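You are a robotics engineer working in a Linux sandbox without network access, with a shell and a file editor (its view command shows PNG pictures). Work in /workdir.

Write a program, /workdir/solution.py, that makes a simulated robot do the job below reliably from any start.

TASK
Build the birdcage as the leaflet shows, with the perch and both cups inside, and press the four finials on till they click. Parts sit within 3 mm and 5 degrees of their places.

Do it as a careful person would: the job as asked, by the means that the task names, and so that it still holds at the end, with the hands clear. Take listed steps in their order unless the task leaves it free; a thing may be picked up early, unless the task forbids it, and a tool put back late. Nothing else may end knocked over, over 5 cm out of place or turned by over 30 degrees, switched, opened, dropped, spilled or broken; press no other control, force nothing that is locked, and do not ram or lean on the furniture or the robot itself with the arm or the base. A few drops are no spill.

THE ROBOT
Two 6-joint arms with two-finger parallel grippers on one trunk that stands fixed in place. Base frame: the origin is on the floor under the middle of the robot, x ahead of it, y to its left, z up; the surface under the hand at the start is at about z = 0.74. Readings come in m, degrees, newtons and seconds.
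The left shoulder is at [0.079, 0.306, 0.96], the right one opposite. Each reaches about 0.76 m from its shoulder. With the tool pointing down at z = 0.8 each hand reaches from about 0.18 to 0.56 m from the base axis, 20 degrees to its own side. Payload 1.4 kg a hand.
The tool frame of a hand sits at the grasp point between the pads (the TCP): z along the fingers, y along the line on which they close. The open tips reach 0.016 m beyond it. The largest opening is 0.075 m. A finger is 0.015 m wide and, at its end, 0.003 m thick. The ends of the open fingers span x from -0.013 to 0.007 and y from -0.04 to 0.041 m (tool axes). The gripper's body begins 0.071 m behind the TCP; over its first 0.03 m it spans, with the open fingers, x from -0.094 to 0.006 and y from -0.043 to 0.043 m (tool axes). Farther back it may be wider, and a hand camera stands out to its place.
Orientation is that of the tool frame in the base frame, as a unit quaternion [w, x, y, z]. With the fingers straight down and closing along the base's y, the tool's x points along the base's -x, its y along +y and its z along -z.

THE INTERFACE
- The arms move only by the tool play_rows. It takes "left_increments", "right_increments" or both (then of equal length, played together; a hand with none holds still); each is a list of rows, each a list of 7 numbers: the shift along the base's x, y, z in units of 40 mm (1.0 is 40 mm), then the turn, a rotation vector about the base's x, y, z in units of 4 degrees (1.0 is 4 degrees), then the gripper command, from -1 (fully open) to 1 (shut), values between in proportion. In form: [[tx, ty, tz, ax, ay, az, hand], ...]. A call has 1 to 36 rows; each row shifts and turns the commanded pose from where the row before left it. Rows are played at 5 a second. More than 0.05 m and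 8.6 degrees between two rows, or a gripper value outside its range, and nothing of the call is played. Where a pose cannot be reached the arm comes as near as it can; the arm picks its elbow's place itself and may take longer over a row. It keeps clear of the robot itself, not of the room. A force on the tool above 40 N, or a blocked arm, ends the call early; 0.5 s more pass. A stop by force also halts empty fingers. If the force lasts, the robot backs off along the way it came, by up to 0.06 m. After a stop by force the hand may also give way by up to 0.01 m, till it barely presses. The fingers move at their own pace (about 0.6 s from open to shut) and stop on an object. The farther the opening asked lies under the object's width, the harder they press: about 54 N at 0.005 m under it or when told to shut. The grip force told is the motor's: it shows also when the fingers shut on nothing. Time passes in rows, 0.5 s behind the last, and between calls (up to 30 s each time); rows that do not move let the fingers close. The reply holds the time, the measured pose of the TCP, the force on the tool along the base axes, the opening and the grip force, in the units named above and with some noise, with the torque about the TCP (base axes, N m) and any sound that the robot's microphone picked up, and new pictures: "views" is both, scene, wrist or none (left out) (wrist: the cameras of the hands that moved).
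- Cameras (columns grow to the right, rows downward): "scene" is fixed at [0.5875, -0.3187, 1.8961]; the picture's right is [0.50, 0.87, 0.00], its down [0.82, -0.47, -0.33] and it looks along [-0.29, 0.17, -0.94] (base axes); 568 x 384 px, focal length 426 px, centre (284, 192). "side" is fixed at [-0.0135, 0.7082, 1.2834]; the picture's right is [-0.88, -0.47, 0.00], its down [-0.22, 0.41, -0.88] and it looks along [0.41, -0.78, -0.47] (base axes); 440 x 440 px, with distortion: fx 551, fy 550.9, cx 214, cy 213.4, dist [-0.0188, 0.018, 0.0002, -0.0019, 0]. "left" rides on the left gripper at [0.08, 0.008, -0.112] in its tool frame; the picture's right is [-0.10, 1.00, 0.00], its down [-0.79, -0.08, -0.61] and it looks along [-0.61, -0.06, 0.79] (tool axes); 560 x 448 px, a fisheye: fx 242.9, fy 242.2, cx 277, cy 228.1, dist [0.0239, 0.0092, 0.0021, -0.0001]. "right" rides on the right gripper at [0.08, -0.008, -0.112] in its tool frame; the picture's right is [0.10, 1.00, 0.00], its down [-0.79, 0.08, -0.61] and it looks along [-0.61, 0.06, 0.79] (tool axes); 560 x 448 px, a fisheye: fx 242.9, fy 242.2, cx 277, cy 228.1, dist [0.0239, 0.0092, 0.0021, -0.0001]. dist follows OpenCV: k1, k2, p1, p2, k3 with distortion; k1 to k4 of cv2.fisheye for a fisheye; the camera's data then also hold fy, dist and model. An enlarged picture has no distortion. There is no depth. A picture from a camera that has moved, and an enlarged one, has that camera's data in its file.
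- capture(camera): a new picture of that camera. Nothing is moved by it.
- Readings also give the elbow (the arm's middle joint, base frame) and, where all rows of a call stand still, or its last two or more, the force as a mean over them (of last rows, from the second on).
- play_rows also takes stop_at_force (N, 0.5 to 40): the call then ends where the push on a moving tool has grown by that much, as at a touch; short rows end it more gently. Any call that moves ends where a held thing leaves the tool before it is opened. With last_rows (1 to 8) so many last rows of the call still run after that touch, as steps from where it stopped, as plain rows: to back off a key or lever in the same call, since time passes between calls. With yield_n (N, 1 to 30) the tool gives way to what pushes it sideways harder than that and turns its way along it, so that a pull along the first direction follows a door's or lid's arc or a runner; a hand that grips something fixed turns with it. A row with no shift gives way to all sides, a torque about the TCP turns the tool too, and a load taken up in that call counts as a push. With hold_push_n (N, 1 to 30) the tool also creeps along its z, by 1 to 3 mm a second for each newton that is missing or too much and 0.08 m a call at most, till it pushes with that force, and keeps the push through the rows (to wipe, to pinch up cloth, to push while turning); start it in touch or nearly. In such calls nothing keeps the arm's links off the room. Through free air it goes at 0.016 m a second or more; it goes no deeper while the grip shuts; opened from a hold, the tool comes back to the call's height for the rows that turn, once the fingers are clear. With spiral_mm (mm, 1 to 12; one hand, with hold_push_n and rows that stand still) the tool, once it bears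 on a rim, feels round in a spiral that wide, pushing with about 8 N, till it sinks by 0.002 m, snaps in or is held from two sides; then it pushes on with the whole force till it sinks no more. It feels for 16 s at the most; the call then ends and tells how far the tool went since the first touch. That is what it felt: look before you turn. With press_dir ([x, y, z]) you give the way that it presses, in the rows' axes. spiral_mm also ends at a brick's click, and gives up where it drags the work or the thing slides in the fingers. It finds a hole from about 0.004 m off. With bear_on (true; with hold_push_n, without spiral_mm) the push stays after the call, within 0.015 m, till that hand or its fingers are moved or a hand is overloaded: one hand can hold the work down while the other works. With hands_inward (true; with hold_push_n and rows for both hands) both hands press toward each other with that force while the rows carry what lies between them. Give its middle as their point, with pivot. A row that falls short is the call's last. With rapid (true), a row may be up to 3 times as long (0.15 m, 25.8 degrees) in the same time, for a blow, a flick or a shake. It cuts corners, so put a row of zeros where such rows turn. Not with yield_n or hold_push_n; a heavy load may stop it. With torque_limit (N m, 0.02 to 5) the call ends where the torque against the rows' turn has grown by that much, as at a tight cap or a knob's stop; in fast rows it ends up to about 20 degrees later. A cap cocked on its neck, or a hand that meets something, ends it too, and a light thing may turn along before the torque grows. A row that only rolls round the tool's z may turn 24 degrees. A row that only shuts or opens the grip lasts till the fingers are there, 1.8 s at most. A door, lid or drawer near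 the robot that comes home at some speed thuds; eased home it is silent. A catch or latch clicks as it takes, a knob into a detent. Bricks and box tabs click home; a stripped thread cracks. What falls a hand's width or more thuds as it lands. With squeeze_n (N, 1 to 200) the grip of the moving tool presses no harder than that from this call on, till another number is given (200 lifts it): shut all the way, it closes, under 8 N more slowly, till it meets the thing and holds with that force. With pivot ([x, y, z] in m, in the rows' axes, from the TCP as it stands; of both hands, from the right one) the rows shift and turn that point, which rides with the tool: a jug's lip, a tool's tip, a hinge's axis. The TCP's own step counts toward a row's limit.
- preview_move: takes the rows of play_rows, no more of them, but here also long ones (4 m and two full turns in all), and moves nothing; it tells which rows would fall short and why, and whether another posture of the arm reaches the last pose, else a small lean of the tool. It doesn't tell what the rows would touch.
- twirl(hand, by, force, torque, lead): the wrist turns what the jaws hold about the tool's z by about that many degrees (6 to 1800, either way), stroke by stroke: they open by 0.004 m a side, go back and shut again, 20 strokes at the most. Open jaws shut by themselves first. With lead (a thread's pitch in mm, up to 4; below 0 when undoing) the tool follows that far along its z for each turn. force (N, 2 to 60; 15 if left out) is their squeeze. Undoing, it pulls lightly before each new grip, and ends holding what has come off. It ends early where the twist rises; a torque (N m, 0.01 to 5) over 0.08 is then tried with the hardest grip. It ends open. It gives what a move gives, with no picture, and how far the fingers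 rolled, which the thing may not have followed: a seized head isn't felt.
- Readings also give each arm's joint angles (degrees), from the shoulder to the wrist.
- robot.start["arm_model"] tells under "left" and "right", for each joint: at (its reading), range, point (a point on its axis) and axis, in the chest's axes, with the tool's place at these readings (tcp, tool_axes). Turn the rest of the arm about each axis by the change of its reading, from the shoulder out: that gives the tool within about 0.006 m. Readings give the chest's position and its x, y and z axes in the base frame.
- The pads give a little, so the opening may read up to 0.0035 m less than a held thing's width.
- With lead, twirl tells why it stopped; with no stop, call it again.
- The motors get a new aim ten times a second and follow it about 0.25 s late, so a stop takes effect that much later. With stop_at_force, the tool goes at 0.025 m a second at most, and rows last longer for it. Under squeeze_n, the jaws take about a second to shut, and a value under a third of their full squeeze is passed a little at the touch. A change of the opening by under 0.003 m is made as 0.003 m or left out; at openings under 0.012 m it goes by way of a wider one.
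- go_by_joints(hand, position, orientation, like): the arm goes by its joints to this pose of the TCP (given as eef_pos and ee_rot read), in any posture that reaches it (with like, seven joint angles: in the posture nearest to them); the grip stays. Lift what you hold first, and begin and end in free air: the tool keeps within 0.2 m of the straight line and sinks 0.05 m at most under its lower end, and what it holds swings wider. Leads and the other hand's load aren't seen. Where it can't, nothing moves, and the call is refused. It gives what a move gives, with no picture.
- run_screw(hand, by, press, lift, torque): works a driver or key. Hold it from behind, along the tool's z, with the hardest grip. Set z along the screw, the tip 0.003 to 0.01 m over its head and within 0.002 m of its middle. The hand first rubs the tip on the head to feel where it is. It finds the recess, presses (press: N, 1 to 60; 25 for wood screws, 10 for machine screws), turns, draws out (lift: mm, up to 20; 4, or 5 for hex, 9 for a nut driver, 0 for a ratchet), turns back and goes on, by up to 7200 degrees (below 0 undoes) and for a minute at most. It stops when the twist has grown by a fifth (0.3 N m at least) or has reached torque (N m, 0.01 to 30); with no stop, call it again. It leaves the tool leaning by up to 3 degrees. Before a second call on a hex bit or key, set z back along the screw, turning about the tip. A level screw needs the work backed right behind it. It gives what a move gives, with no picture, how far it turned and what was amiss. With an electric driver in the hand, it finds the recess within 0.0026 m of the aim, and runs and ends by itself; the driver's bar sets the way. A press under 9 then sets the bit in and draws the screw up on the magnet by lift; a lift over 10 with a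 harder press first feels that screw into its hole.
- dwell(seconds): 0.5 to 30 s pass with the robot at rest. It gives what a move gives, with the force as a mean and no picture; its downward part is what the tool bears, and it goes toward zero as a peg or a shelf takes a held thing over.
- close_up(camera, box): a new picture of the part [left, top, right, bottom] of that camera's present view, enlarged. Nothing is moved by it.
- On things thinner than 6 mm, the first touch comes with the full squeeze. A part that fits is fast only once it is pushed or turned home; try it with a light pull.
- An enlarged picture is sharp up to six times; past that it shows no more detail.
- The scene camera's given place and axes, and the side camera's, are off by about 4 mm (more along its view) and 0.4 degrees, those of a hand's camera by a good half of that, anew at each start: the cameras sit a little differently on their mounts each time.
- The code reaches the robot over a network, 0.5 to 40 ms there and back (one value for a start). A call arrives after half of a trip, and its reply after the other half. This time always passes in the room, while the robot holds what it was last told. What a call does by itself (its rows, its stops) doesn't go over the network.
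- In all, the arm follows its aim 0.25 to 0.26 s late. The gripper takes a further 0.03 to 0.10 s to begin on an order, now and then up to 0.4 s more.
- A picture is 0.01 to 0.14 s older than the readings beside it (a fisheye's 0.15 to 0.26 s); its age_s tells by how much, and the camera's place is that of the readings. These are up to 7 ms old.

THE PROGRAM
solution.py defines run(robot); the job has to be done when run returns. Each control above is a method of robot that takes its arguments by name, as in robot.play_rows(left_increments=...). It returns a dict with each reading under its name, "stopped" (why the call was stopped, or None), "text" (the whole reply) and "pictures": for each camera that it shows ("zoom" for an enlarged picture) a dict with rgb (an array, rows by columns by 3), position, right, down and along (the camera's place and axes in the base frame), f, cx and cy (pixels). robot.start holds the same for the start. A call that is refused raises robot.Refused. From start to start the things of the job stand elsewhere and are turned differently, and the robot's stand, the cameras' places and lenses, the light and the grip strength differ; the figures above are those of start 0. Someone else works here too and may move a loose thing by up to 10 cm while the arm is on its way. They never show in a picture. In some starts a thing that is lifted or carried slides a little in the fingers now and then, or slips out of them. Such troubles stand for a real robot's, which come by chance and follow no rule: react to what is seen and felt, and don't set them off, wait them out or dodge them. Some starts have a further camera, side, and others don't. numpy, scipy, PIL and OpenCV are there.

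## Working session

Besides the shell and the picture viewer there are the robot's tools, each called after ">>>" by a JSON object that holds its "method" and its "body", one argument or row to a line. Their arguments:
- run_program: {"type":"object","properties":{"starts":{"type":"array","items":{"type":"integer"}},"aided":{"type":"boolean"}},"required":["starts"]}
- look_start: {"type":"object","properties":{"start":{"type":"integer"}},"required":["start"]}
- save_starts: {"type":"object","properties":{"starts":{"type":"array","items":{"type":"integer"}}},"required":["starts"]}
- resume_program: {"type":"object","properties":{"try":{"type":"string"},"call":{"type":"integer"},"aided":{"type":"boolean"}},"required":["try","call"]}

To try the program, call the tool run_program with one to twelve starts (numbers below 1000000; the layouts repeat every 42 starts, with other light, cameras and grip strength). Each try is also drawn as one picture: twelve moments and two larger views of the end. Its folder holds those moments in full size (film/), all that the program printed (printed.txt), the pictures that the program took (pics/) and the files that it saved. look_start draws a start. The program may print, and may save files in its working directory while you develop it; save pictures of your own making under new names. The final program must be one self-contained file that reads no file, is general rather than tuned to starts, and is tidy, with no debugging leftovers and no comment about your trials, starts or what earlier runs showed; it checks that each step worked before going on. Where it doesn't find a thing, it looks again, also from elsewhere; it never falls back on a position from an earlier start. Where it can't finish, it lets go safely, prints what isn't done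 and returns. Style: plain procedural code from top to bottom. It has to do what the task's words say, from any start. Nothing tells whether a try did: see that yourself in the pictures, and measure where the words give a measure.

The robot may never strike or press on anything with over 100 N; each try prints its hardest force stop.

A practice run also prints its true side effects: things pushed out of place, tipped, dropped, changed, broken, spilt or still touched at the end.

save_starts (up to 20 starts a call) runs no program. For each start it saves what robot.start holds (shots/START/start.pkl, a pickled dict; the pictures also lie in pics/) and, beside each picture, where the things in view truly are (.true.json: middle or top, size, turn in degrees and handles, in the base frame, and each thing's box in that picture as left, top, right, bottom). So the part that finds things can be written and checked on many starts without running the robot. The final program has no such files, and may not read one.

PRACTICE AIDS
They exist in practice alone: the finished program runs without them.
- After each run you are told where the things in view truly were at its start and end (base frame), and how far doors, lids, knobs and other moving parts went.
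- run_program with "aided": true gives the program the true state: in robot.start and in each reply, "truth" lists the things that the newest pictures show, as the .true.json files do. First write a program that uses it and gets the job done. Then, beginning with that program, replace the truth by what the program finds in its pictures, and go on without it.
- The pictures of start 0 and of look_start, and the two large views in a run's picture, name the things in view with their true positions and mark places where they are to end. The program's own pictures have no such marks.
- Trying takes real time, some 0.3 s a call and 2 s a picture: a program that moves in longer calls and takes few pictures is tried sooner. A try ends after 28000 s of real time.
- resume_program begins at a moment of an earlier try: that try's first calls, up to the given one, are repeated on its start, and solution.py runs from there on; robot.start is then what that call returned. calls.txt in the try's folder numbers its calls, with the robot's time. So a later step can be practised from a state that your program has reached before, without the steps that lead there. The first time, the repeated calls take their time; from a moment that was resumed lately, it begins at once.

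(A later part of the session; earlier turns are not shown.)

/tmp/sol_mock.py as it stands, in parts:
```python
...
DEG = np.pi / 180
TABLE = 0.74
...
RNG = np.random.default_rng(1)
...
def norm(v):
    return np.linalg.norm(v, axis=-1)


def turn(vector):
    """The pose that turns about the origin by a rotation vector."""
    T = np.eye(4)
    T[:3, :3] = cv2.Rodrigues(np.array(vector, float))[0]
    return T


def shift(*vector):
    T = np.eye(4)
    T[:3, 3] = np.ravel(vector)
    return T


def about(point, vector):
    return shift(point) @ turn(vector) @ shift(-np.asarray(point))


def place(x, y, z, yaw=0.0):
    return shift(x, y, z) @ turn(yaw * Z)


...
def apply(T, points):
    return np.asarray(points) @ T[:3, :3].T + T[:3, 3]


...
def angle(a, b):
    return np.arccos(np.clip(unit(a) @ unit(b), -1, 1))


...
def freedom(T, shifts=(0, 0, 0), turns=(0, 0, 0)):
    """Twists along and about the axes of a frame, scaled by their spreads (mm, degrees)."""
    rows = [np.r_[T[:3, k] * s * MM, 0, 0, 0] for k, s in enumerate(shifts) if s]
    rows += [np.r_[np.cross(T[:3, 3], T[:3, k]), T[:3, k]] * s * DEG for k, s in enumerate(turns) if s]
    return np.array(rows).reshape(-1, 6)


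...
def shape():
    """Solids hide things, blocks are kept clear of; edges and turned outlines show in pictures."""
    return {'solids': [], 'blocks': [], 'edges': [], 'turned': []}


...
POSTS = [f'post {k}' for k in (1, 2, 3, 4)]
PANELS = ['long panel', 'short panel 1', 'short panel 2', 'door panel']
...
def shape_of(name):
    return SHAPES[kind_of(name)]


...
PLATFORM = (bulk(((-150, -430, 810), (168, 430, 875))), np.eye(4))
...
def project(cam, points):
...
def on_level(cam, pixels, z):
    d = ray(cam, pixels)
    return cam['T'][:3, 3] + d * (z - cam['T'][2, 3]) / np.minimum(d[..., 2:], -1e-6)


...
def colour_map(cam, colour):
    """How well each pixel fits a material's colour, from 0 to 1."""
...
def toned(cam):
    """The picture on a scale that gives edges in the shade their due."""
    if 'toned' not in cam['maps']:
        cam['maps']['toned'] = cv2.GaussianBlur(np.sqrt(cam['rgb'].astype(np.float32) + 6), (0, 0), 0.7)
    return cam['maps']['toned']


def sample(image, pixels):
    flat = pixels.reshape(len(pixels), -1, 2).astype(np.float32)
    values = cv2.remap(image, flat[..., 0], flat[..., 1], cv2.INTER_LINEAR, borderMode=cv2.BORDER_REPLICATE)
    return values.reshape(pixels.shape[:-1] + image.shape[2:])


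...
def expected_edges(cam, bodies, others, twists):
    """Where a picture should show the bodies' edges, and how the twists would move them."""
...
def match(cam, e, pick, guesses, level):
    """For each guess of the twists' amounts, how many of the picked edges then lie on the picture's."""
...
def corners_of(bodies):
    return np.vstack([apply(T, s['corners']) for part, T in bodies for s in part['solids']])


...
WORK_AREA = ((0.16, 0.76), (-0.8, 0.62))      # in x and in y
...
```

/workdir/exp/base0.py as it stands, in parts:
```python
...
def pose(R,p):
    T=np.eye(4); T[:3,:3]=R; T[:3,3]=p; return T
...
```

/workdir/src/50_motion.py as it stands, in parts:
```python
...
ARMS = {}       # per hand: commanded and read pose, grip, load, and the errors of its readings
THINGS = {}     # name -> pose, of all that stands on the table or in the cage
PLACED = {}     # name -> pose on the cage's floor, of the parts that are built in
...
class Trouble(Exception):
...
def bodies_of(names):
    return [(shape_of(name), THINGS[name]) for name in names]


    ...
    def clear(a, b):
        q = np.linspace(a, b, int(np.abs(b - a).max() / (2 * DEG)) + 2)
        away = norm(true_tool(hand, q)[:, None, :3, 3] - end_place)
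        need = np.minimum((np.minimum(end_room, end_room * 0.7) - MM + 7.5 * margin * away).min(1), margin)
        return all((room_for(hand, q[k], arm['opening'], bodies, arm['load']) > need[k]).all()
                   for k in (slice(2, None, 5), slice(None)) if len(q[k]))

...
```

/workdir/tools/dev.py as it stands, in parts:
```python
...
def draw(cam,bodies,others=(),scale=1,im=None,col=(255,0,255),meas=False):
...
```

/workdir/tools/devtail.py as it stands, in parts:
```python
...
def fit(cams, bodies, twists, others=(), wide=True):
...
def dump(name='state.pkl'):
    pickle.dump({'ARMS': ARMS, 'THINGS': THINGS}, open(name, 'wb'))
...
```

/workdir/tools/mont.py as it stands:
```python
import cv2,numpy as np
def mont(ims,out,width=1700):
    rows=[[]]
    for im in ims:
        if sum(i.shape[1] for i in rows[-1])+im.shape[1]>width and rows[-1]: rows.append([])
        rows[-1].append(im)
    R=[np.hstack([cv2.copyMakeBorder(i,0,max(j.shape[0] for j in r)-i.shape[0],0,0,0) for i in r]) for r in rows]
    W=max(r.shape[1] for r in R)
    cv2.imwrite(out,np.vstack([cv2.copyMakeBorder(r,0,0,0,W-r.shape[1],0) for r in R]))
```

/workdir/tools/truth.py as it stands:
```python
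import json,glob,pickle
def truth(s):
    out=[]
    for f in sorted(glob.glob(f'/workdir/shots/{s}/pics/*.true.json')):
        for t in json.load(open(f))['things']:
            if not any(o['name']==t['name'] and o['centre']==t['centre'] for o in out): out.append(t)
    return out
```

View /workdir/my/t.png

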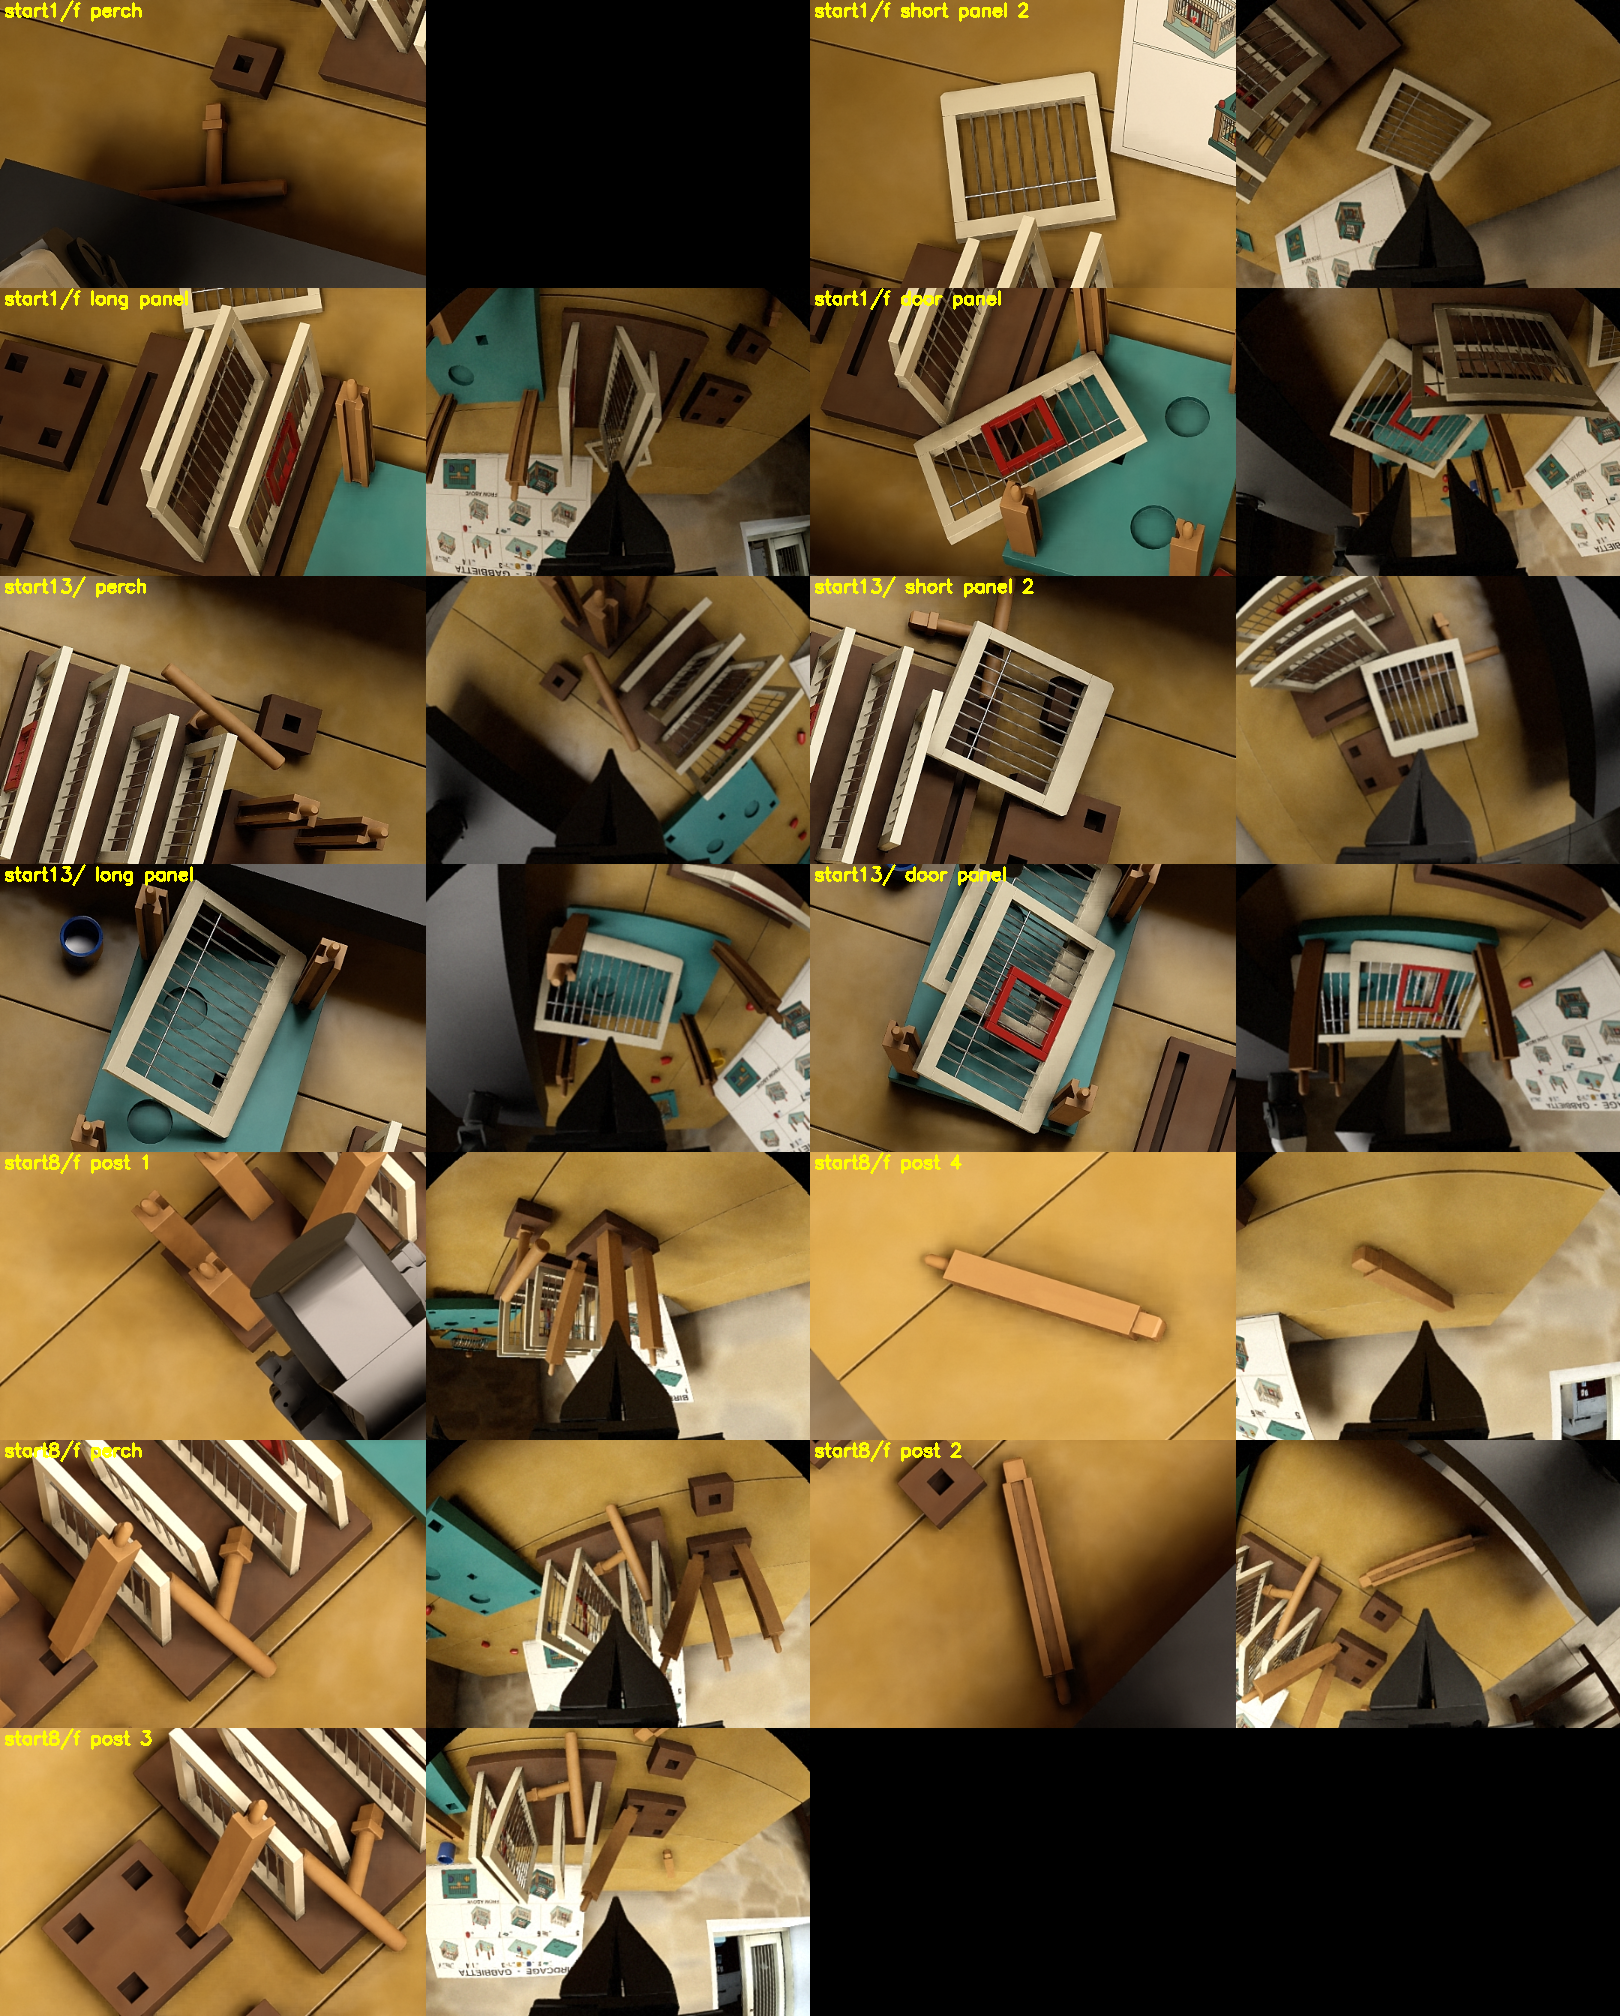

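```bash
cd /workdir; cat > exp/fallen.py <<'E'
def middle_of(name):
    corners = corners_of([(shape_of(name), np.eye(4))])
    return (corners.min(0) + corners.max(0)) / 2


def silhouette(cam, bodies):
    mask = np.zeros(cam['rgb'].shape[:2], np.float32)
    for part, T in bodies:
        for s in part['solids']:
            hull = cv2.convexHull((project(cam, apply(T, s['corners'])) * 16).astype(np.int32))
            cv2.fillConvexPoly(mask, hull, 1, shift=4)
    return mask


def without_alike(cam, name):
    """The picture with the colour of a part wiped off the known things that look like it."""
    alike = PANELS + ['leaflet'] if name in PANELS else POSTS + ['perch']
    mask = silhouette(cam, bodies_of(thing for thing in alike if thing in THINGS and thing != name))
    keep = 1 - cv2.dilate(mask, np.ones((3, 3)))
    return dict(cam, maps={colour: colour_map(cam, colour) * keep for colour in ('cream', 'wood', 'tenon')})


def tumble(name):
    """A random way for a part to have come to rest over the origin: on its side, leaning or standing."""
    lean, roll = RNG.normal(size=2) * RNG.choice((0, 0.25, 0.6)) * [1, 0.4]
    lean = RNG.choice((lean, -90 * DEG + lean / 2), p=(0.85, 0.15))
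    roll += (name in POSTS) * RNG.integers(4) * 90 * DEG
    T = turn(RNG.uniform(0, 2 * np.pi) * Z) @ turn((90 * DEG + lean) * X) @ turn(roll * Z) @ shift(-middle_of(name))
    return shift(-corners_of([(shape_of(name), T)])[:, 2].min() * Z) @ T


def rummage(cam, name, count):
    """The likeliest few poses for a fallen part in a picture from above."""
    found, cell = [], 0.2
    shifts = np.array(list(itertools.product(np.arange(-cell / 2, cell / 2, 0.005), repeat=2)))
    for middle in itertools.product(*(np.arange(low, high, cell) + cell / 2 for low, high in WORK_AREA)):
        for _ in range(300):
            T = place(*middle, TABLE) @ tumble(name)
            e = expected_edges(cam, [(shape_of(name), T)], [], np.eye(6)[:2])
            pick = RNG.permutation(len(e['pixels']))[:120]
            if len(pick) > 20:
                score = match(cam, e, pick, shifts, 1) / (len(pick) + 30)
                found.append((score.max(), shift(*shifts[score.argmax()], 0) @ T))
    best = []
    for s, T in sorted(found, key=lambda f: -f[0]):
        if len(best) < count and all(norm(apply(T, middle_of(name)) - apply(b, middle_of(name))) > 0.04 for _, b in best):
            best.append((s, T))
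    return best
E
cat > my/f1.py <<'E'
exec(open('/workdir/tools/dev.py').read()); exec(open('/workdir/exp/fallen.py').read())
def cases():
    for f in sorted(glob.glob('/workdir/runs/031_*/falls.pkl')):
        for d in pickle.load(open(f,'rb')):
            if d['name']=='post 1': continue
            THINGS.clear(); THINGS.update(d['THINGS']); PLACED.clear(); PLACED.update(d['PLACED']); ARMS.update(d['ARMS']); THINGS.pop(d['name'],None)
            yield f.split('/')[-2][4:],d
if __name__=='__main__':
  ims=[]
  for r,d in cases():
    t=time.time(); name=d['name']; cam=without_alike(d['above'],name); B=rummage(cam,name,4)
    print(r,name,'%.0fs'%(time.time()-t),[(round(s,2),int(norm(project(cam,apply(T,middle_of(name)))-project(cam,d['centre']))/.37)) for s,T in B],flush=True)
    im=None
    for (s,T),c in zip(B,[(0,255,0),(255,0,255),(0,0,255),(255,255,0)]): im=draw(cam,[(shape_of(name),T)],im=im,col=c)
    ims.append(im)
  cv2.imwrite('/workdir/my/t.png',np.vstack([np.hstack(ims[i:i+3]) for i in range(0,12,3)]))
E
python3 my/f1.py
```

```text
start1 perch 23s [(np.float64(0.81), 281), (np.float64(0.73), 248), (np.float64(0.71), 1268), (np.float64(0.71), 235)]
start1 short panel 2 24s [(np.float64(0.93), 8), (np.float64(0.76), 11), (np.float64(0.74), 1074), (np.float64(0.69), 31)]
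start1 long panel 20s [(np.float64(0.73), 298), (np.float64(0.72), 47), (np.float64(0.71), 1211), (np.float64(0.69), 1047)]
start1 door panel 20s [(np.float64(0.77), 130), (np.float64(0.73), 620), (np.float64(0.73), 7), (np.float64(0.7), 55)]
start13 perch 19s [(np.float64(0.73), 97), (np.float64(0.72), 41), (np.float64(0.72), 442), (np.float64(0.72), 129)]
start13 short panel 2 23s [(np.float64(0.89), 7), (np.float64(0.8), 13), (np.float64(0.66), 68), (np.float64(0.66), 276)]
start13 long panel 20s [(np.float64(0.79), 549), (np.float64(0.76), 59), (np.float64(0.74), 13), (np.float64(0.72), 7)]
start13 door panel 20s [(np.float64(0.76), 61), (np.float64(0.73), 530), (np.float64(0.72), 6), (np.float64(0.69), 201)]
start8 post 4 25s [(np.float64(0.82), 496), (np.float64(0.81), 382), (np.float64(0.79), 1188), (np.float64(0.77), 416)]
start8 perch 18s [(np.float64(0.8), 74), (np.float64(0.74), 83), (np.float64(0.72), 550), (np.float64(0.71), 417)]
start8 post 2 22s [(np.float64(0.82), 259), (np.float64(0.82), 275), (np.float64(0.8), 281), (np.float64(0.79), 654)]
start8 post 3 23s [(np.float64(0.82), 123), (np.float64(0.82), 440), (np.float64(0.79), 330), (np.float64(0.78), 242)]
```

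View /workdir/my/t.png

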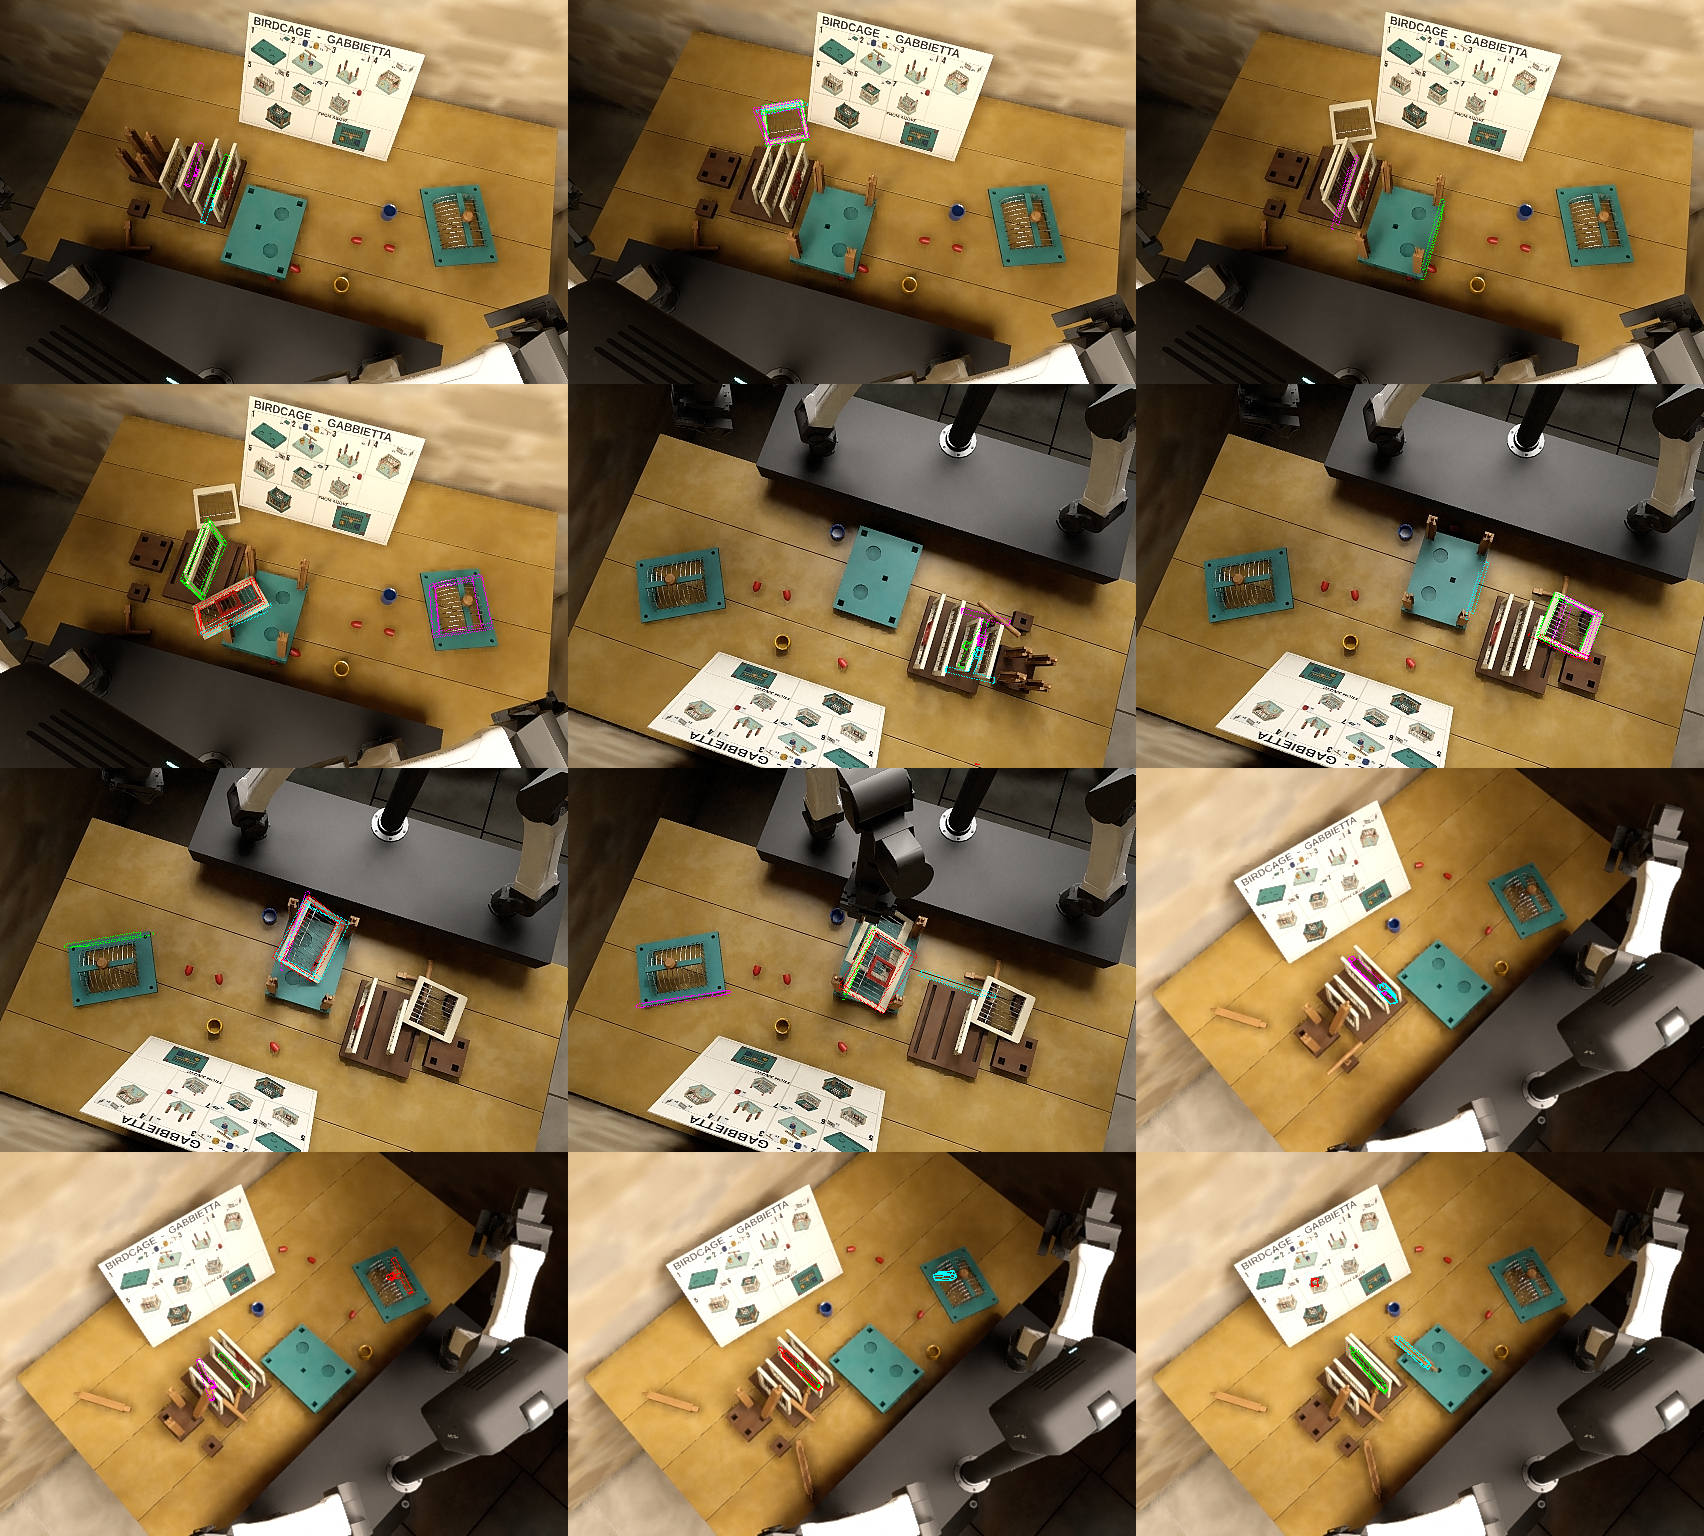

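```bash
cd /workdir; cat > my/f2.py <<'E'
exec(open('/workdir/my/f1.py').read().split("if __name__")[0])
ims=[]
for r,d in cases():
    if (r,d['name']) not in [('start1','perch'),('start1','door panel'),('start13','perch'),('start8','post 2'),('start8','post 3')]: continue
    name=d['name']; cam=without_alike(d['above'],name)
    f=sorted(glob.glob('/workdir/runs/031_%s/pics/*scene.png'%r))[1]; ref=cv2.imread(f)[...,::-1]
    diff=norm(toned(cam)-toned({'rgb':ref,'maps':{}}))
    c=colour_map(cam,'cream' if name in PANELS else 'wood')
    g=lambda m:cv2.cvtColor((np.clip(m,0,1)*255).astype(np.uint8),cv2.COLOR_GRAY2BGR)
    ims.append(np.hstack([cam['rgb'][...,::-1],g(c),g(diff/2)]))
cv2.imwrite('/workdir/my/t.png',np.vstack(ims))
E
python3 my/f2.py
```

```text
(no output)
```

View /workdir/my/t.png

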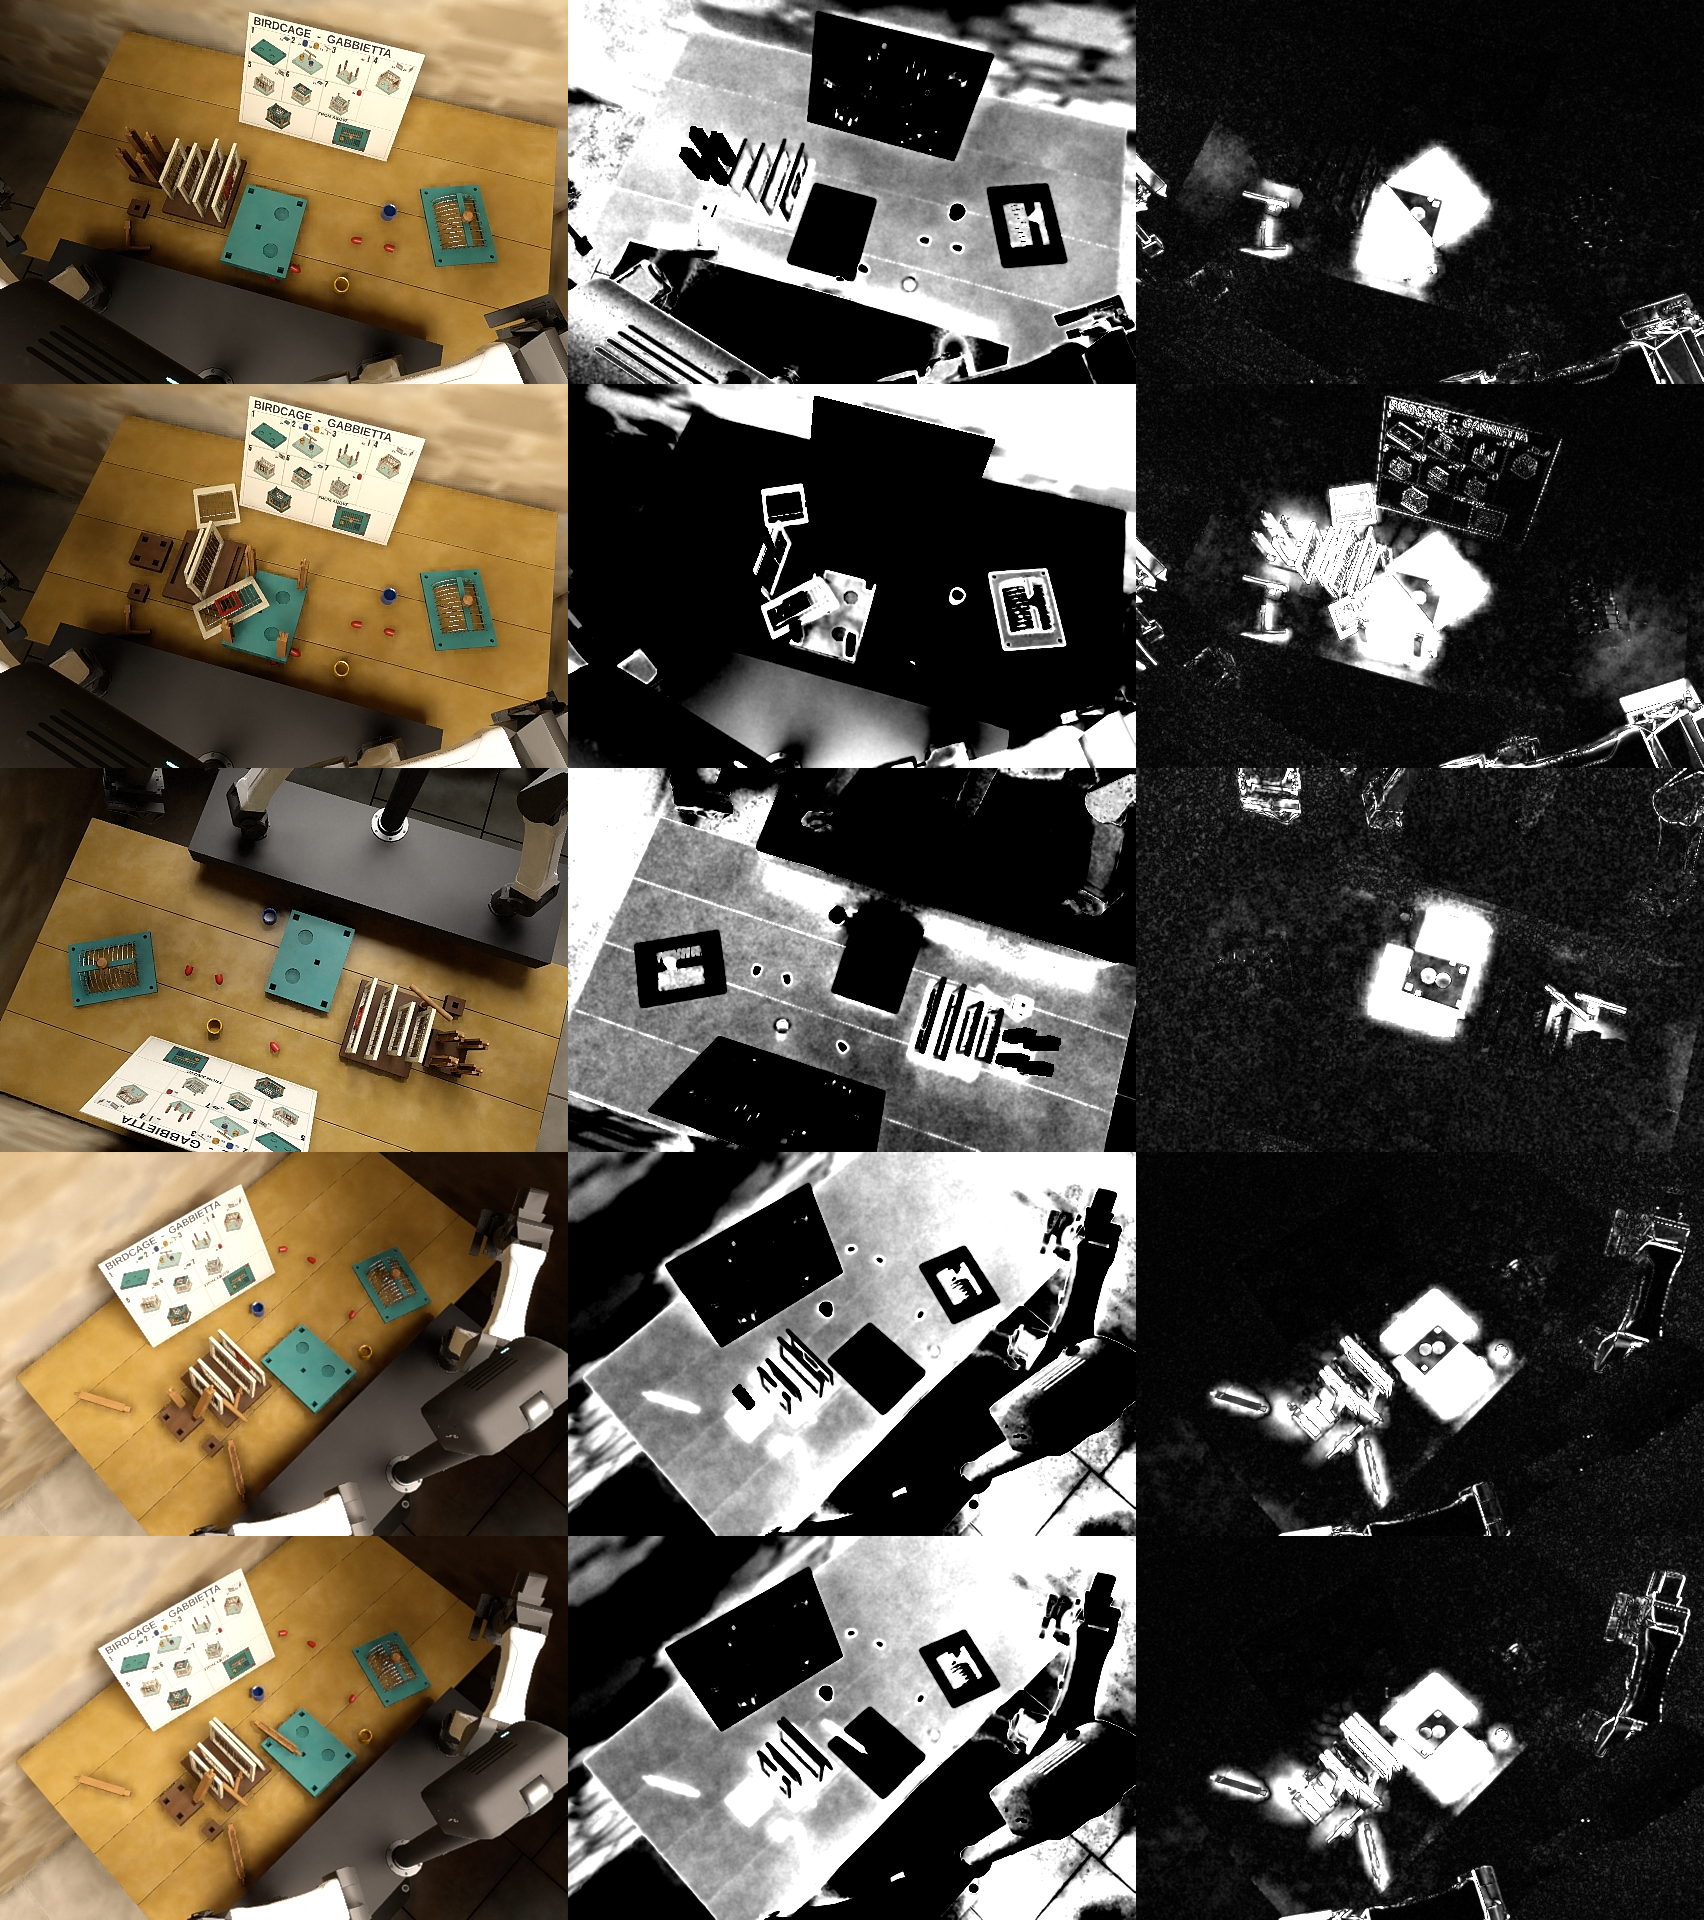

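```bash
cd /workdir; cat > exp/fallen.py <<'E'
def middle_of(name):
    corners = corners_of([(shape_of(name), np.eye(4))])
    return (corners.min(0) + corners.max(0)) / 2


def tumble(name):
    """A random way for a part to have come to rest over the origin: on its side, leaning or standing."""
    lean, roll = RNG.normal(size=2) * RNG.choice((0, 0.25, 0.6)) * [1, 0.4]
    lean = RNG.choice((lean, -90 * DEG + lean / 2), p=(0.85, 0.15))
    roll += (name in POSTS) * RNG.integers(4) * 90 * DEG
    T = turn(RNG.uniform(0, 2 * np.pi) * Z) @ turn((90 * DEG + lean) * X) @ turn(roll * Z) @ shift(-middle_of(name))
    return shift(-corners_of([(shape_of(name), T)])[:, 2].min() * Z) @ T


def rummage(cam, name, spots, count, level):
    """The likeliest few poses for a fallen part near these spots, in a picture from above."""
    found, middle = [], spots.mean(0)
    for _ in range(1200):
        T = shift(middle) @ tumble(name)
        e = expected_edges(cam, [(shape_of(name), T)], [], np.eye(6)[:3])
        pick = RNG.permutation(len(e['pixels']))[:120]
        if len(pick) > 20:
            score = match(cam, e, pick, spots - middle, level) / (len(pick) + 30)
            found.append((score.max(), shift(spots[score.argmax()] - middle) @ T))
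    return sorted(found, key=lambda f: -f[0])[:count]


def trace(cams, name, guesses, spread):
    """Fit a fallen part to pictures, from these guesses and turned end for end or on its axis: share and pose."""
    middle, screens = middle_of(name), [PLATFORM] + bodies_of(thing for thing in THINGS if thing != name)
    flips = [about(middle, end * Y) @ turn(roll * 90 * DEG * Z) for end in (0, np.pi) for roll in range(4 if name in POSTS else 1)]

    def refined(T, scale):
        found = fit(cams, [(shape_of(name), T)], freedom(T @ shift(middle), [spread] * 3, [spread] * 3) * scale, screens)
        return found['count'] * (found['share'] - 0.3), found['share'], found['move'] @ T

    def best(results, count=1):
        return sorted(results, key=lambda r: -r[0])[:count]

    results = best([refined(T, 1) for T in guesses], 3)
    results = best(results + [refined(T @ flip, 0.7) for _, _, T in results for flip in flips], 3)
    return best(results + [refined(T, scale) for _, _, T in results for scale in (1, 0.4)])[0]


def changes(cam, before):
    change = np.clip(norm(toned(cam) - toned(before)) / 0.8 - 1, 0, 1)
    return cv2.dilate(cv2.medianBlur(change, 3), np.ones((3, 3)))
E
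cat > my/f3.py <<'E'
exec(open('/workdir/my/f1.py').read().split("if __name__")[0])
ims=[];prev=None;out=[]
for r,d in cases():
    name=d['name']; cam=d['above']
    D=pickle.load(open('/workdir/runs/031_%s/falls.pkl'%r,'rb')); k=[x['name'] for x in D].index(name)
    before=D[k-1]['above'] if k and (r,name)!=('start8','post 4') else {'rgb':cv2.imread(sorted(glob.glob('/workdir/runs/031_%s/pics/*scene.png'%r))[1])[...,::-1],'maps':{}}
    if (r,name)==('start8','post 3'): continue
    t=time.time(); ch=changes(cam,before); z=d['zoom']
    px=np.stack(np.meshgrid(np.arange(568),np.arange(384)),-1)
    m=sample(ch,project(cam,on_level(z,px,TABLE)))
    zz=dict(z,maps={c:colour_map(z,c)*m for c in ('wood','tenon','cream')})
    spots=on_level(z,px[::8,::8][cv2.dilate(m,np.ones((61,61)))[::8,::8]>.5],TABLE+.015)-.015*Z
    B=rummage(zz,name,spots,10,2); t1=time.time()-t
    sc,sh,T=trace([zz],name,[T for s,T in B],6)
    print(r,name,len(spots),'%.0fs %.0fs'%(t1,time.time()-t),'%.2f %.0f %.2f'%(B[0][0],sc,sh),'px',int(norm(project(cam,apply(T,middle_of(name)))-project(cam,d['centre']))/.37),'tilt %.0f/%d'%(angle(T[:3,2],Z)/DEG,d['truth']['tilt']),flush=True)
    im=(z['rgb'][...,::-1]*(.6+.4*m[...,None])).astype(np.uint8)
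    ims.append(draw(z,[(shape_of(name),T)],bodies_of(THINGS),im=im,meas=True)); out.append((r,name,T))
pickle.dump(out,open('/workdir/my/f3.pkl','wb'))
ims.append(ims[0]*0)
cv2.imwrite('/workdir/my/t.png',np.vstack([np.hstack(ims[i:i+3]) for i in range(0,12,3)]))
E
python3 my/f3.py
```

```text
start1 perch 1243 6s 7s 0.68 75 0.75 px 9 tilt 90/92
start1 short panel 2 2261 6s 8s 0.83 148 0.76 px 7 tilt 90/90
start1 long panel 1136 4s 6s 0.76 210 0.85 px 8 tilt 8/8
start1 door panel 2026 6s 8s 0.77 182 0.77 px 9 tilt 57/58
start13 perch 1270 4s 5s 0.70 65 0.82 px 4 tilt 1/1
start13 short panel 2 2156 6s 8s 0.84 152 0.83 px 5 tilt 83/84
start13 long panel 1893 6s 8s 0.73 231 0.84 px 5 tilt 57/57
start13 door panel 2598 7s 8s 0.74 213 0.80 px 6 tilt 57/57
start8 post 4 1325 5s 8s 0.64 143 0.70 px 7 tilt 91/90
start8 perch 2018 6s 7s 0.70 21 0.67 px 77 tilt 171/72
start8 post 2 1192 4s 5s 0.74 -0 0.00 px 200 tilt 1/90
```

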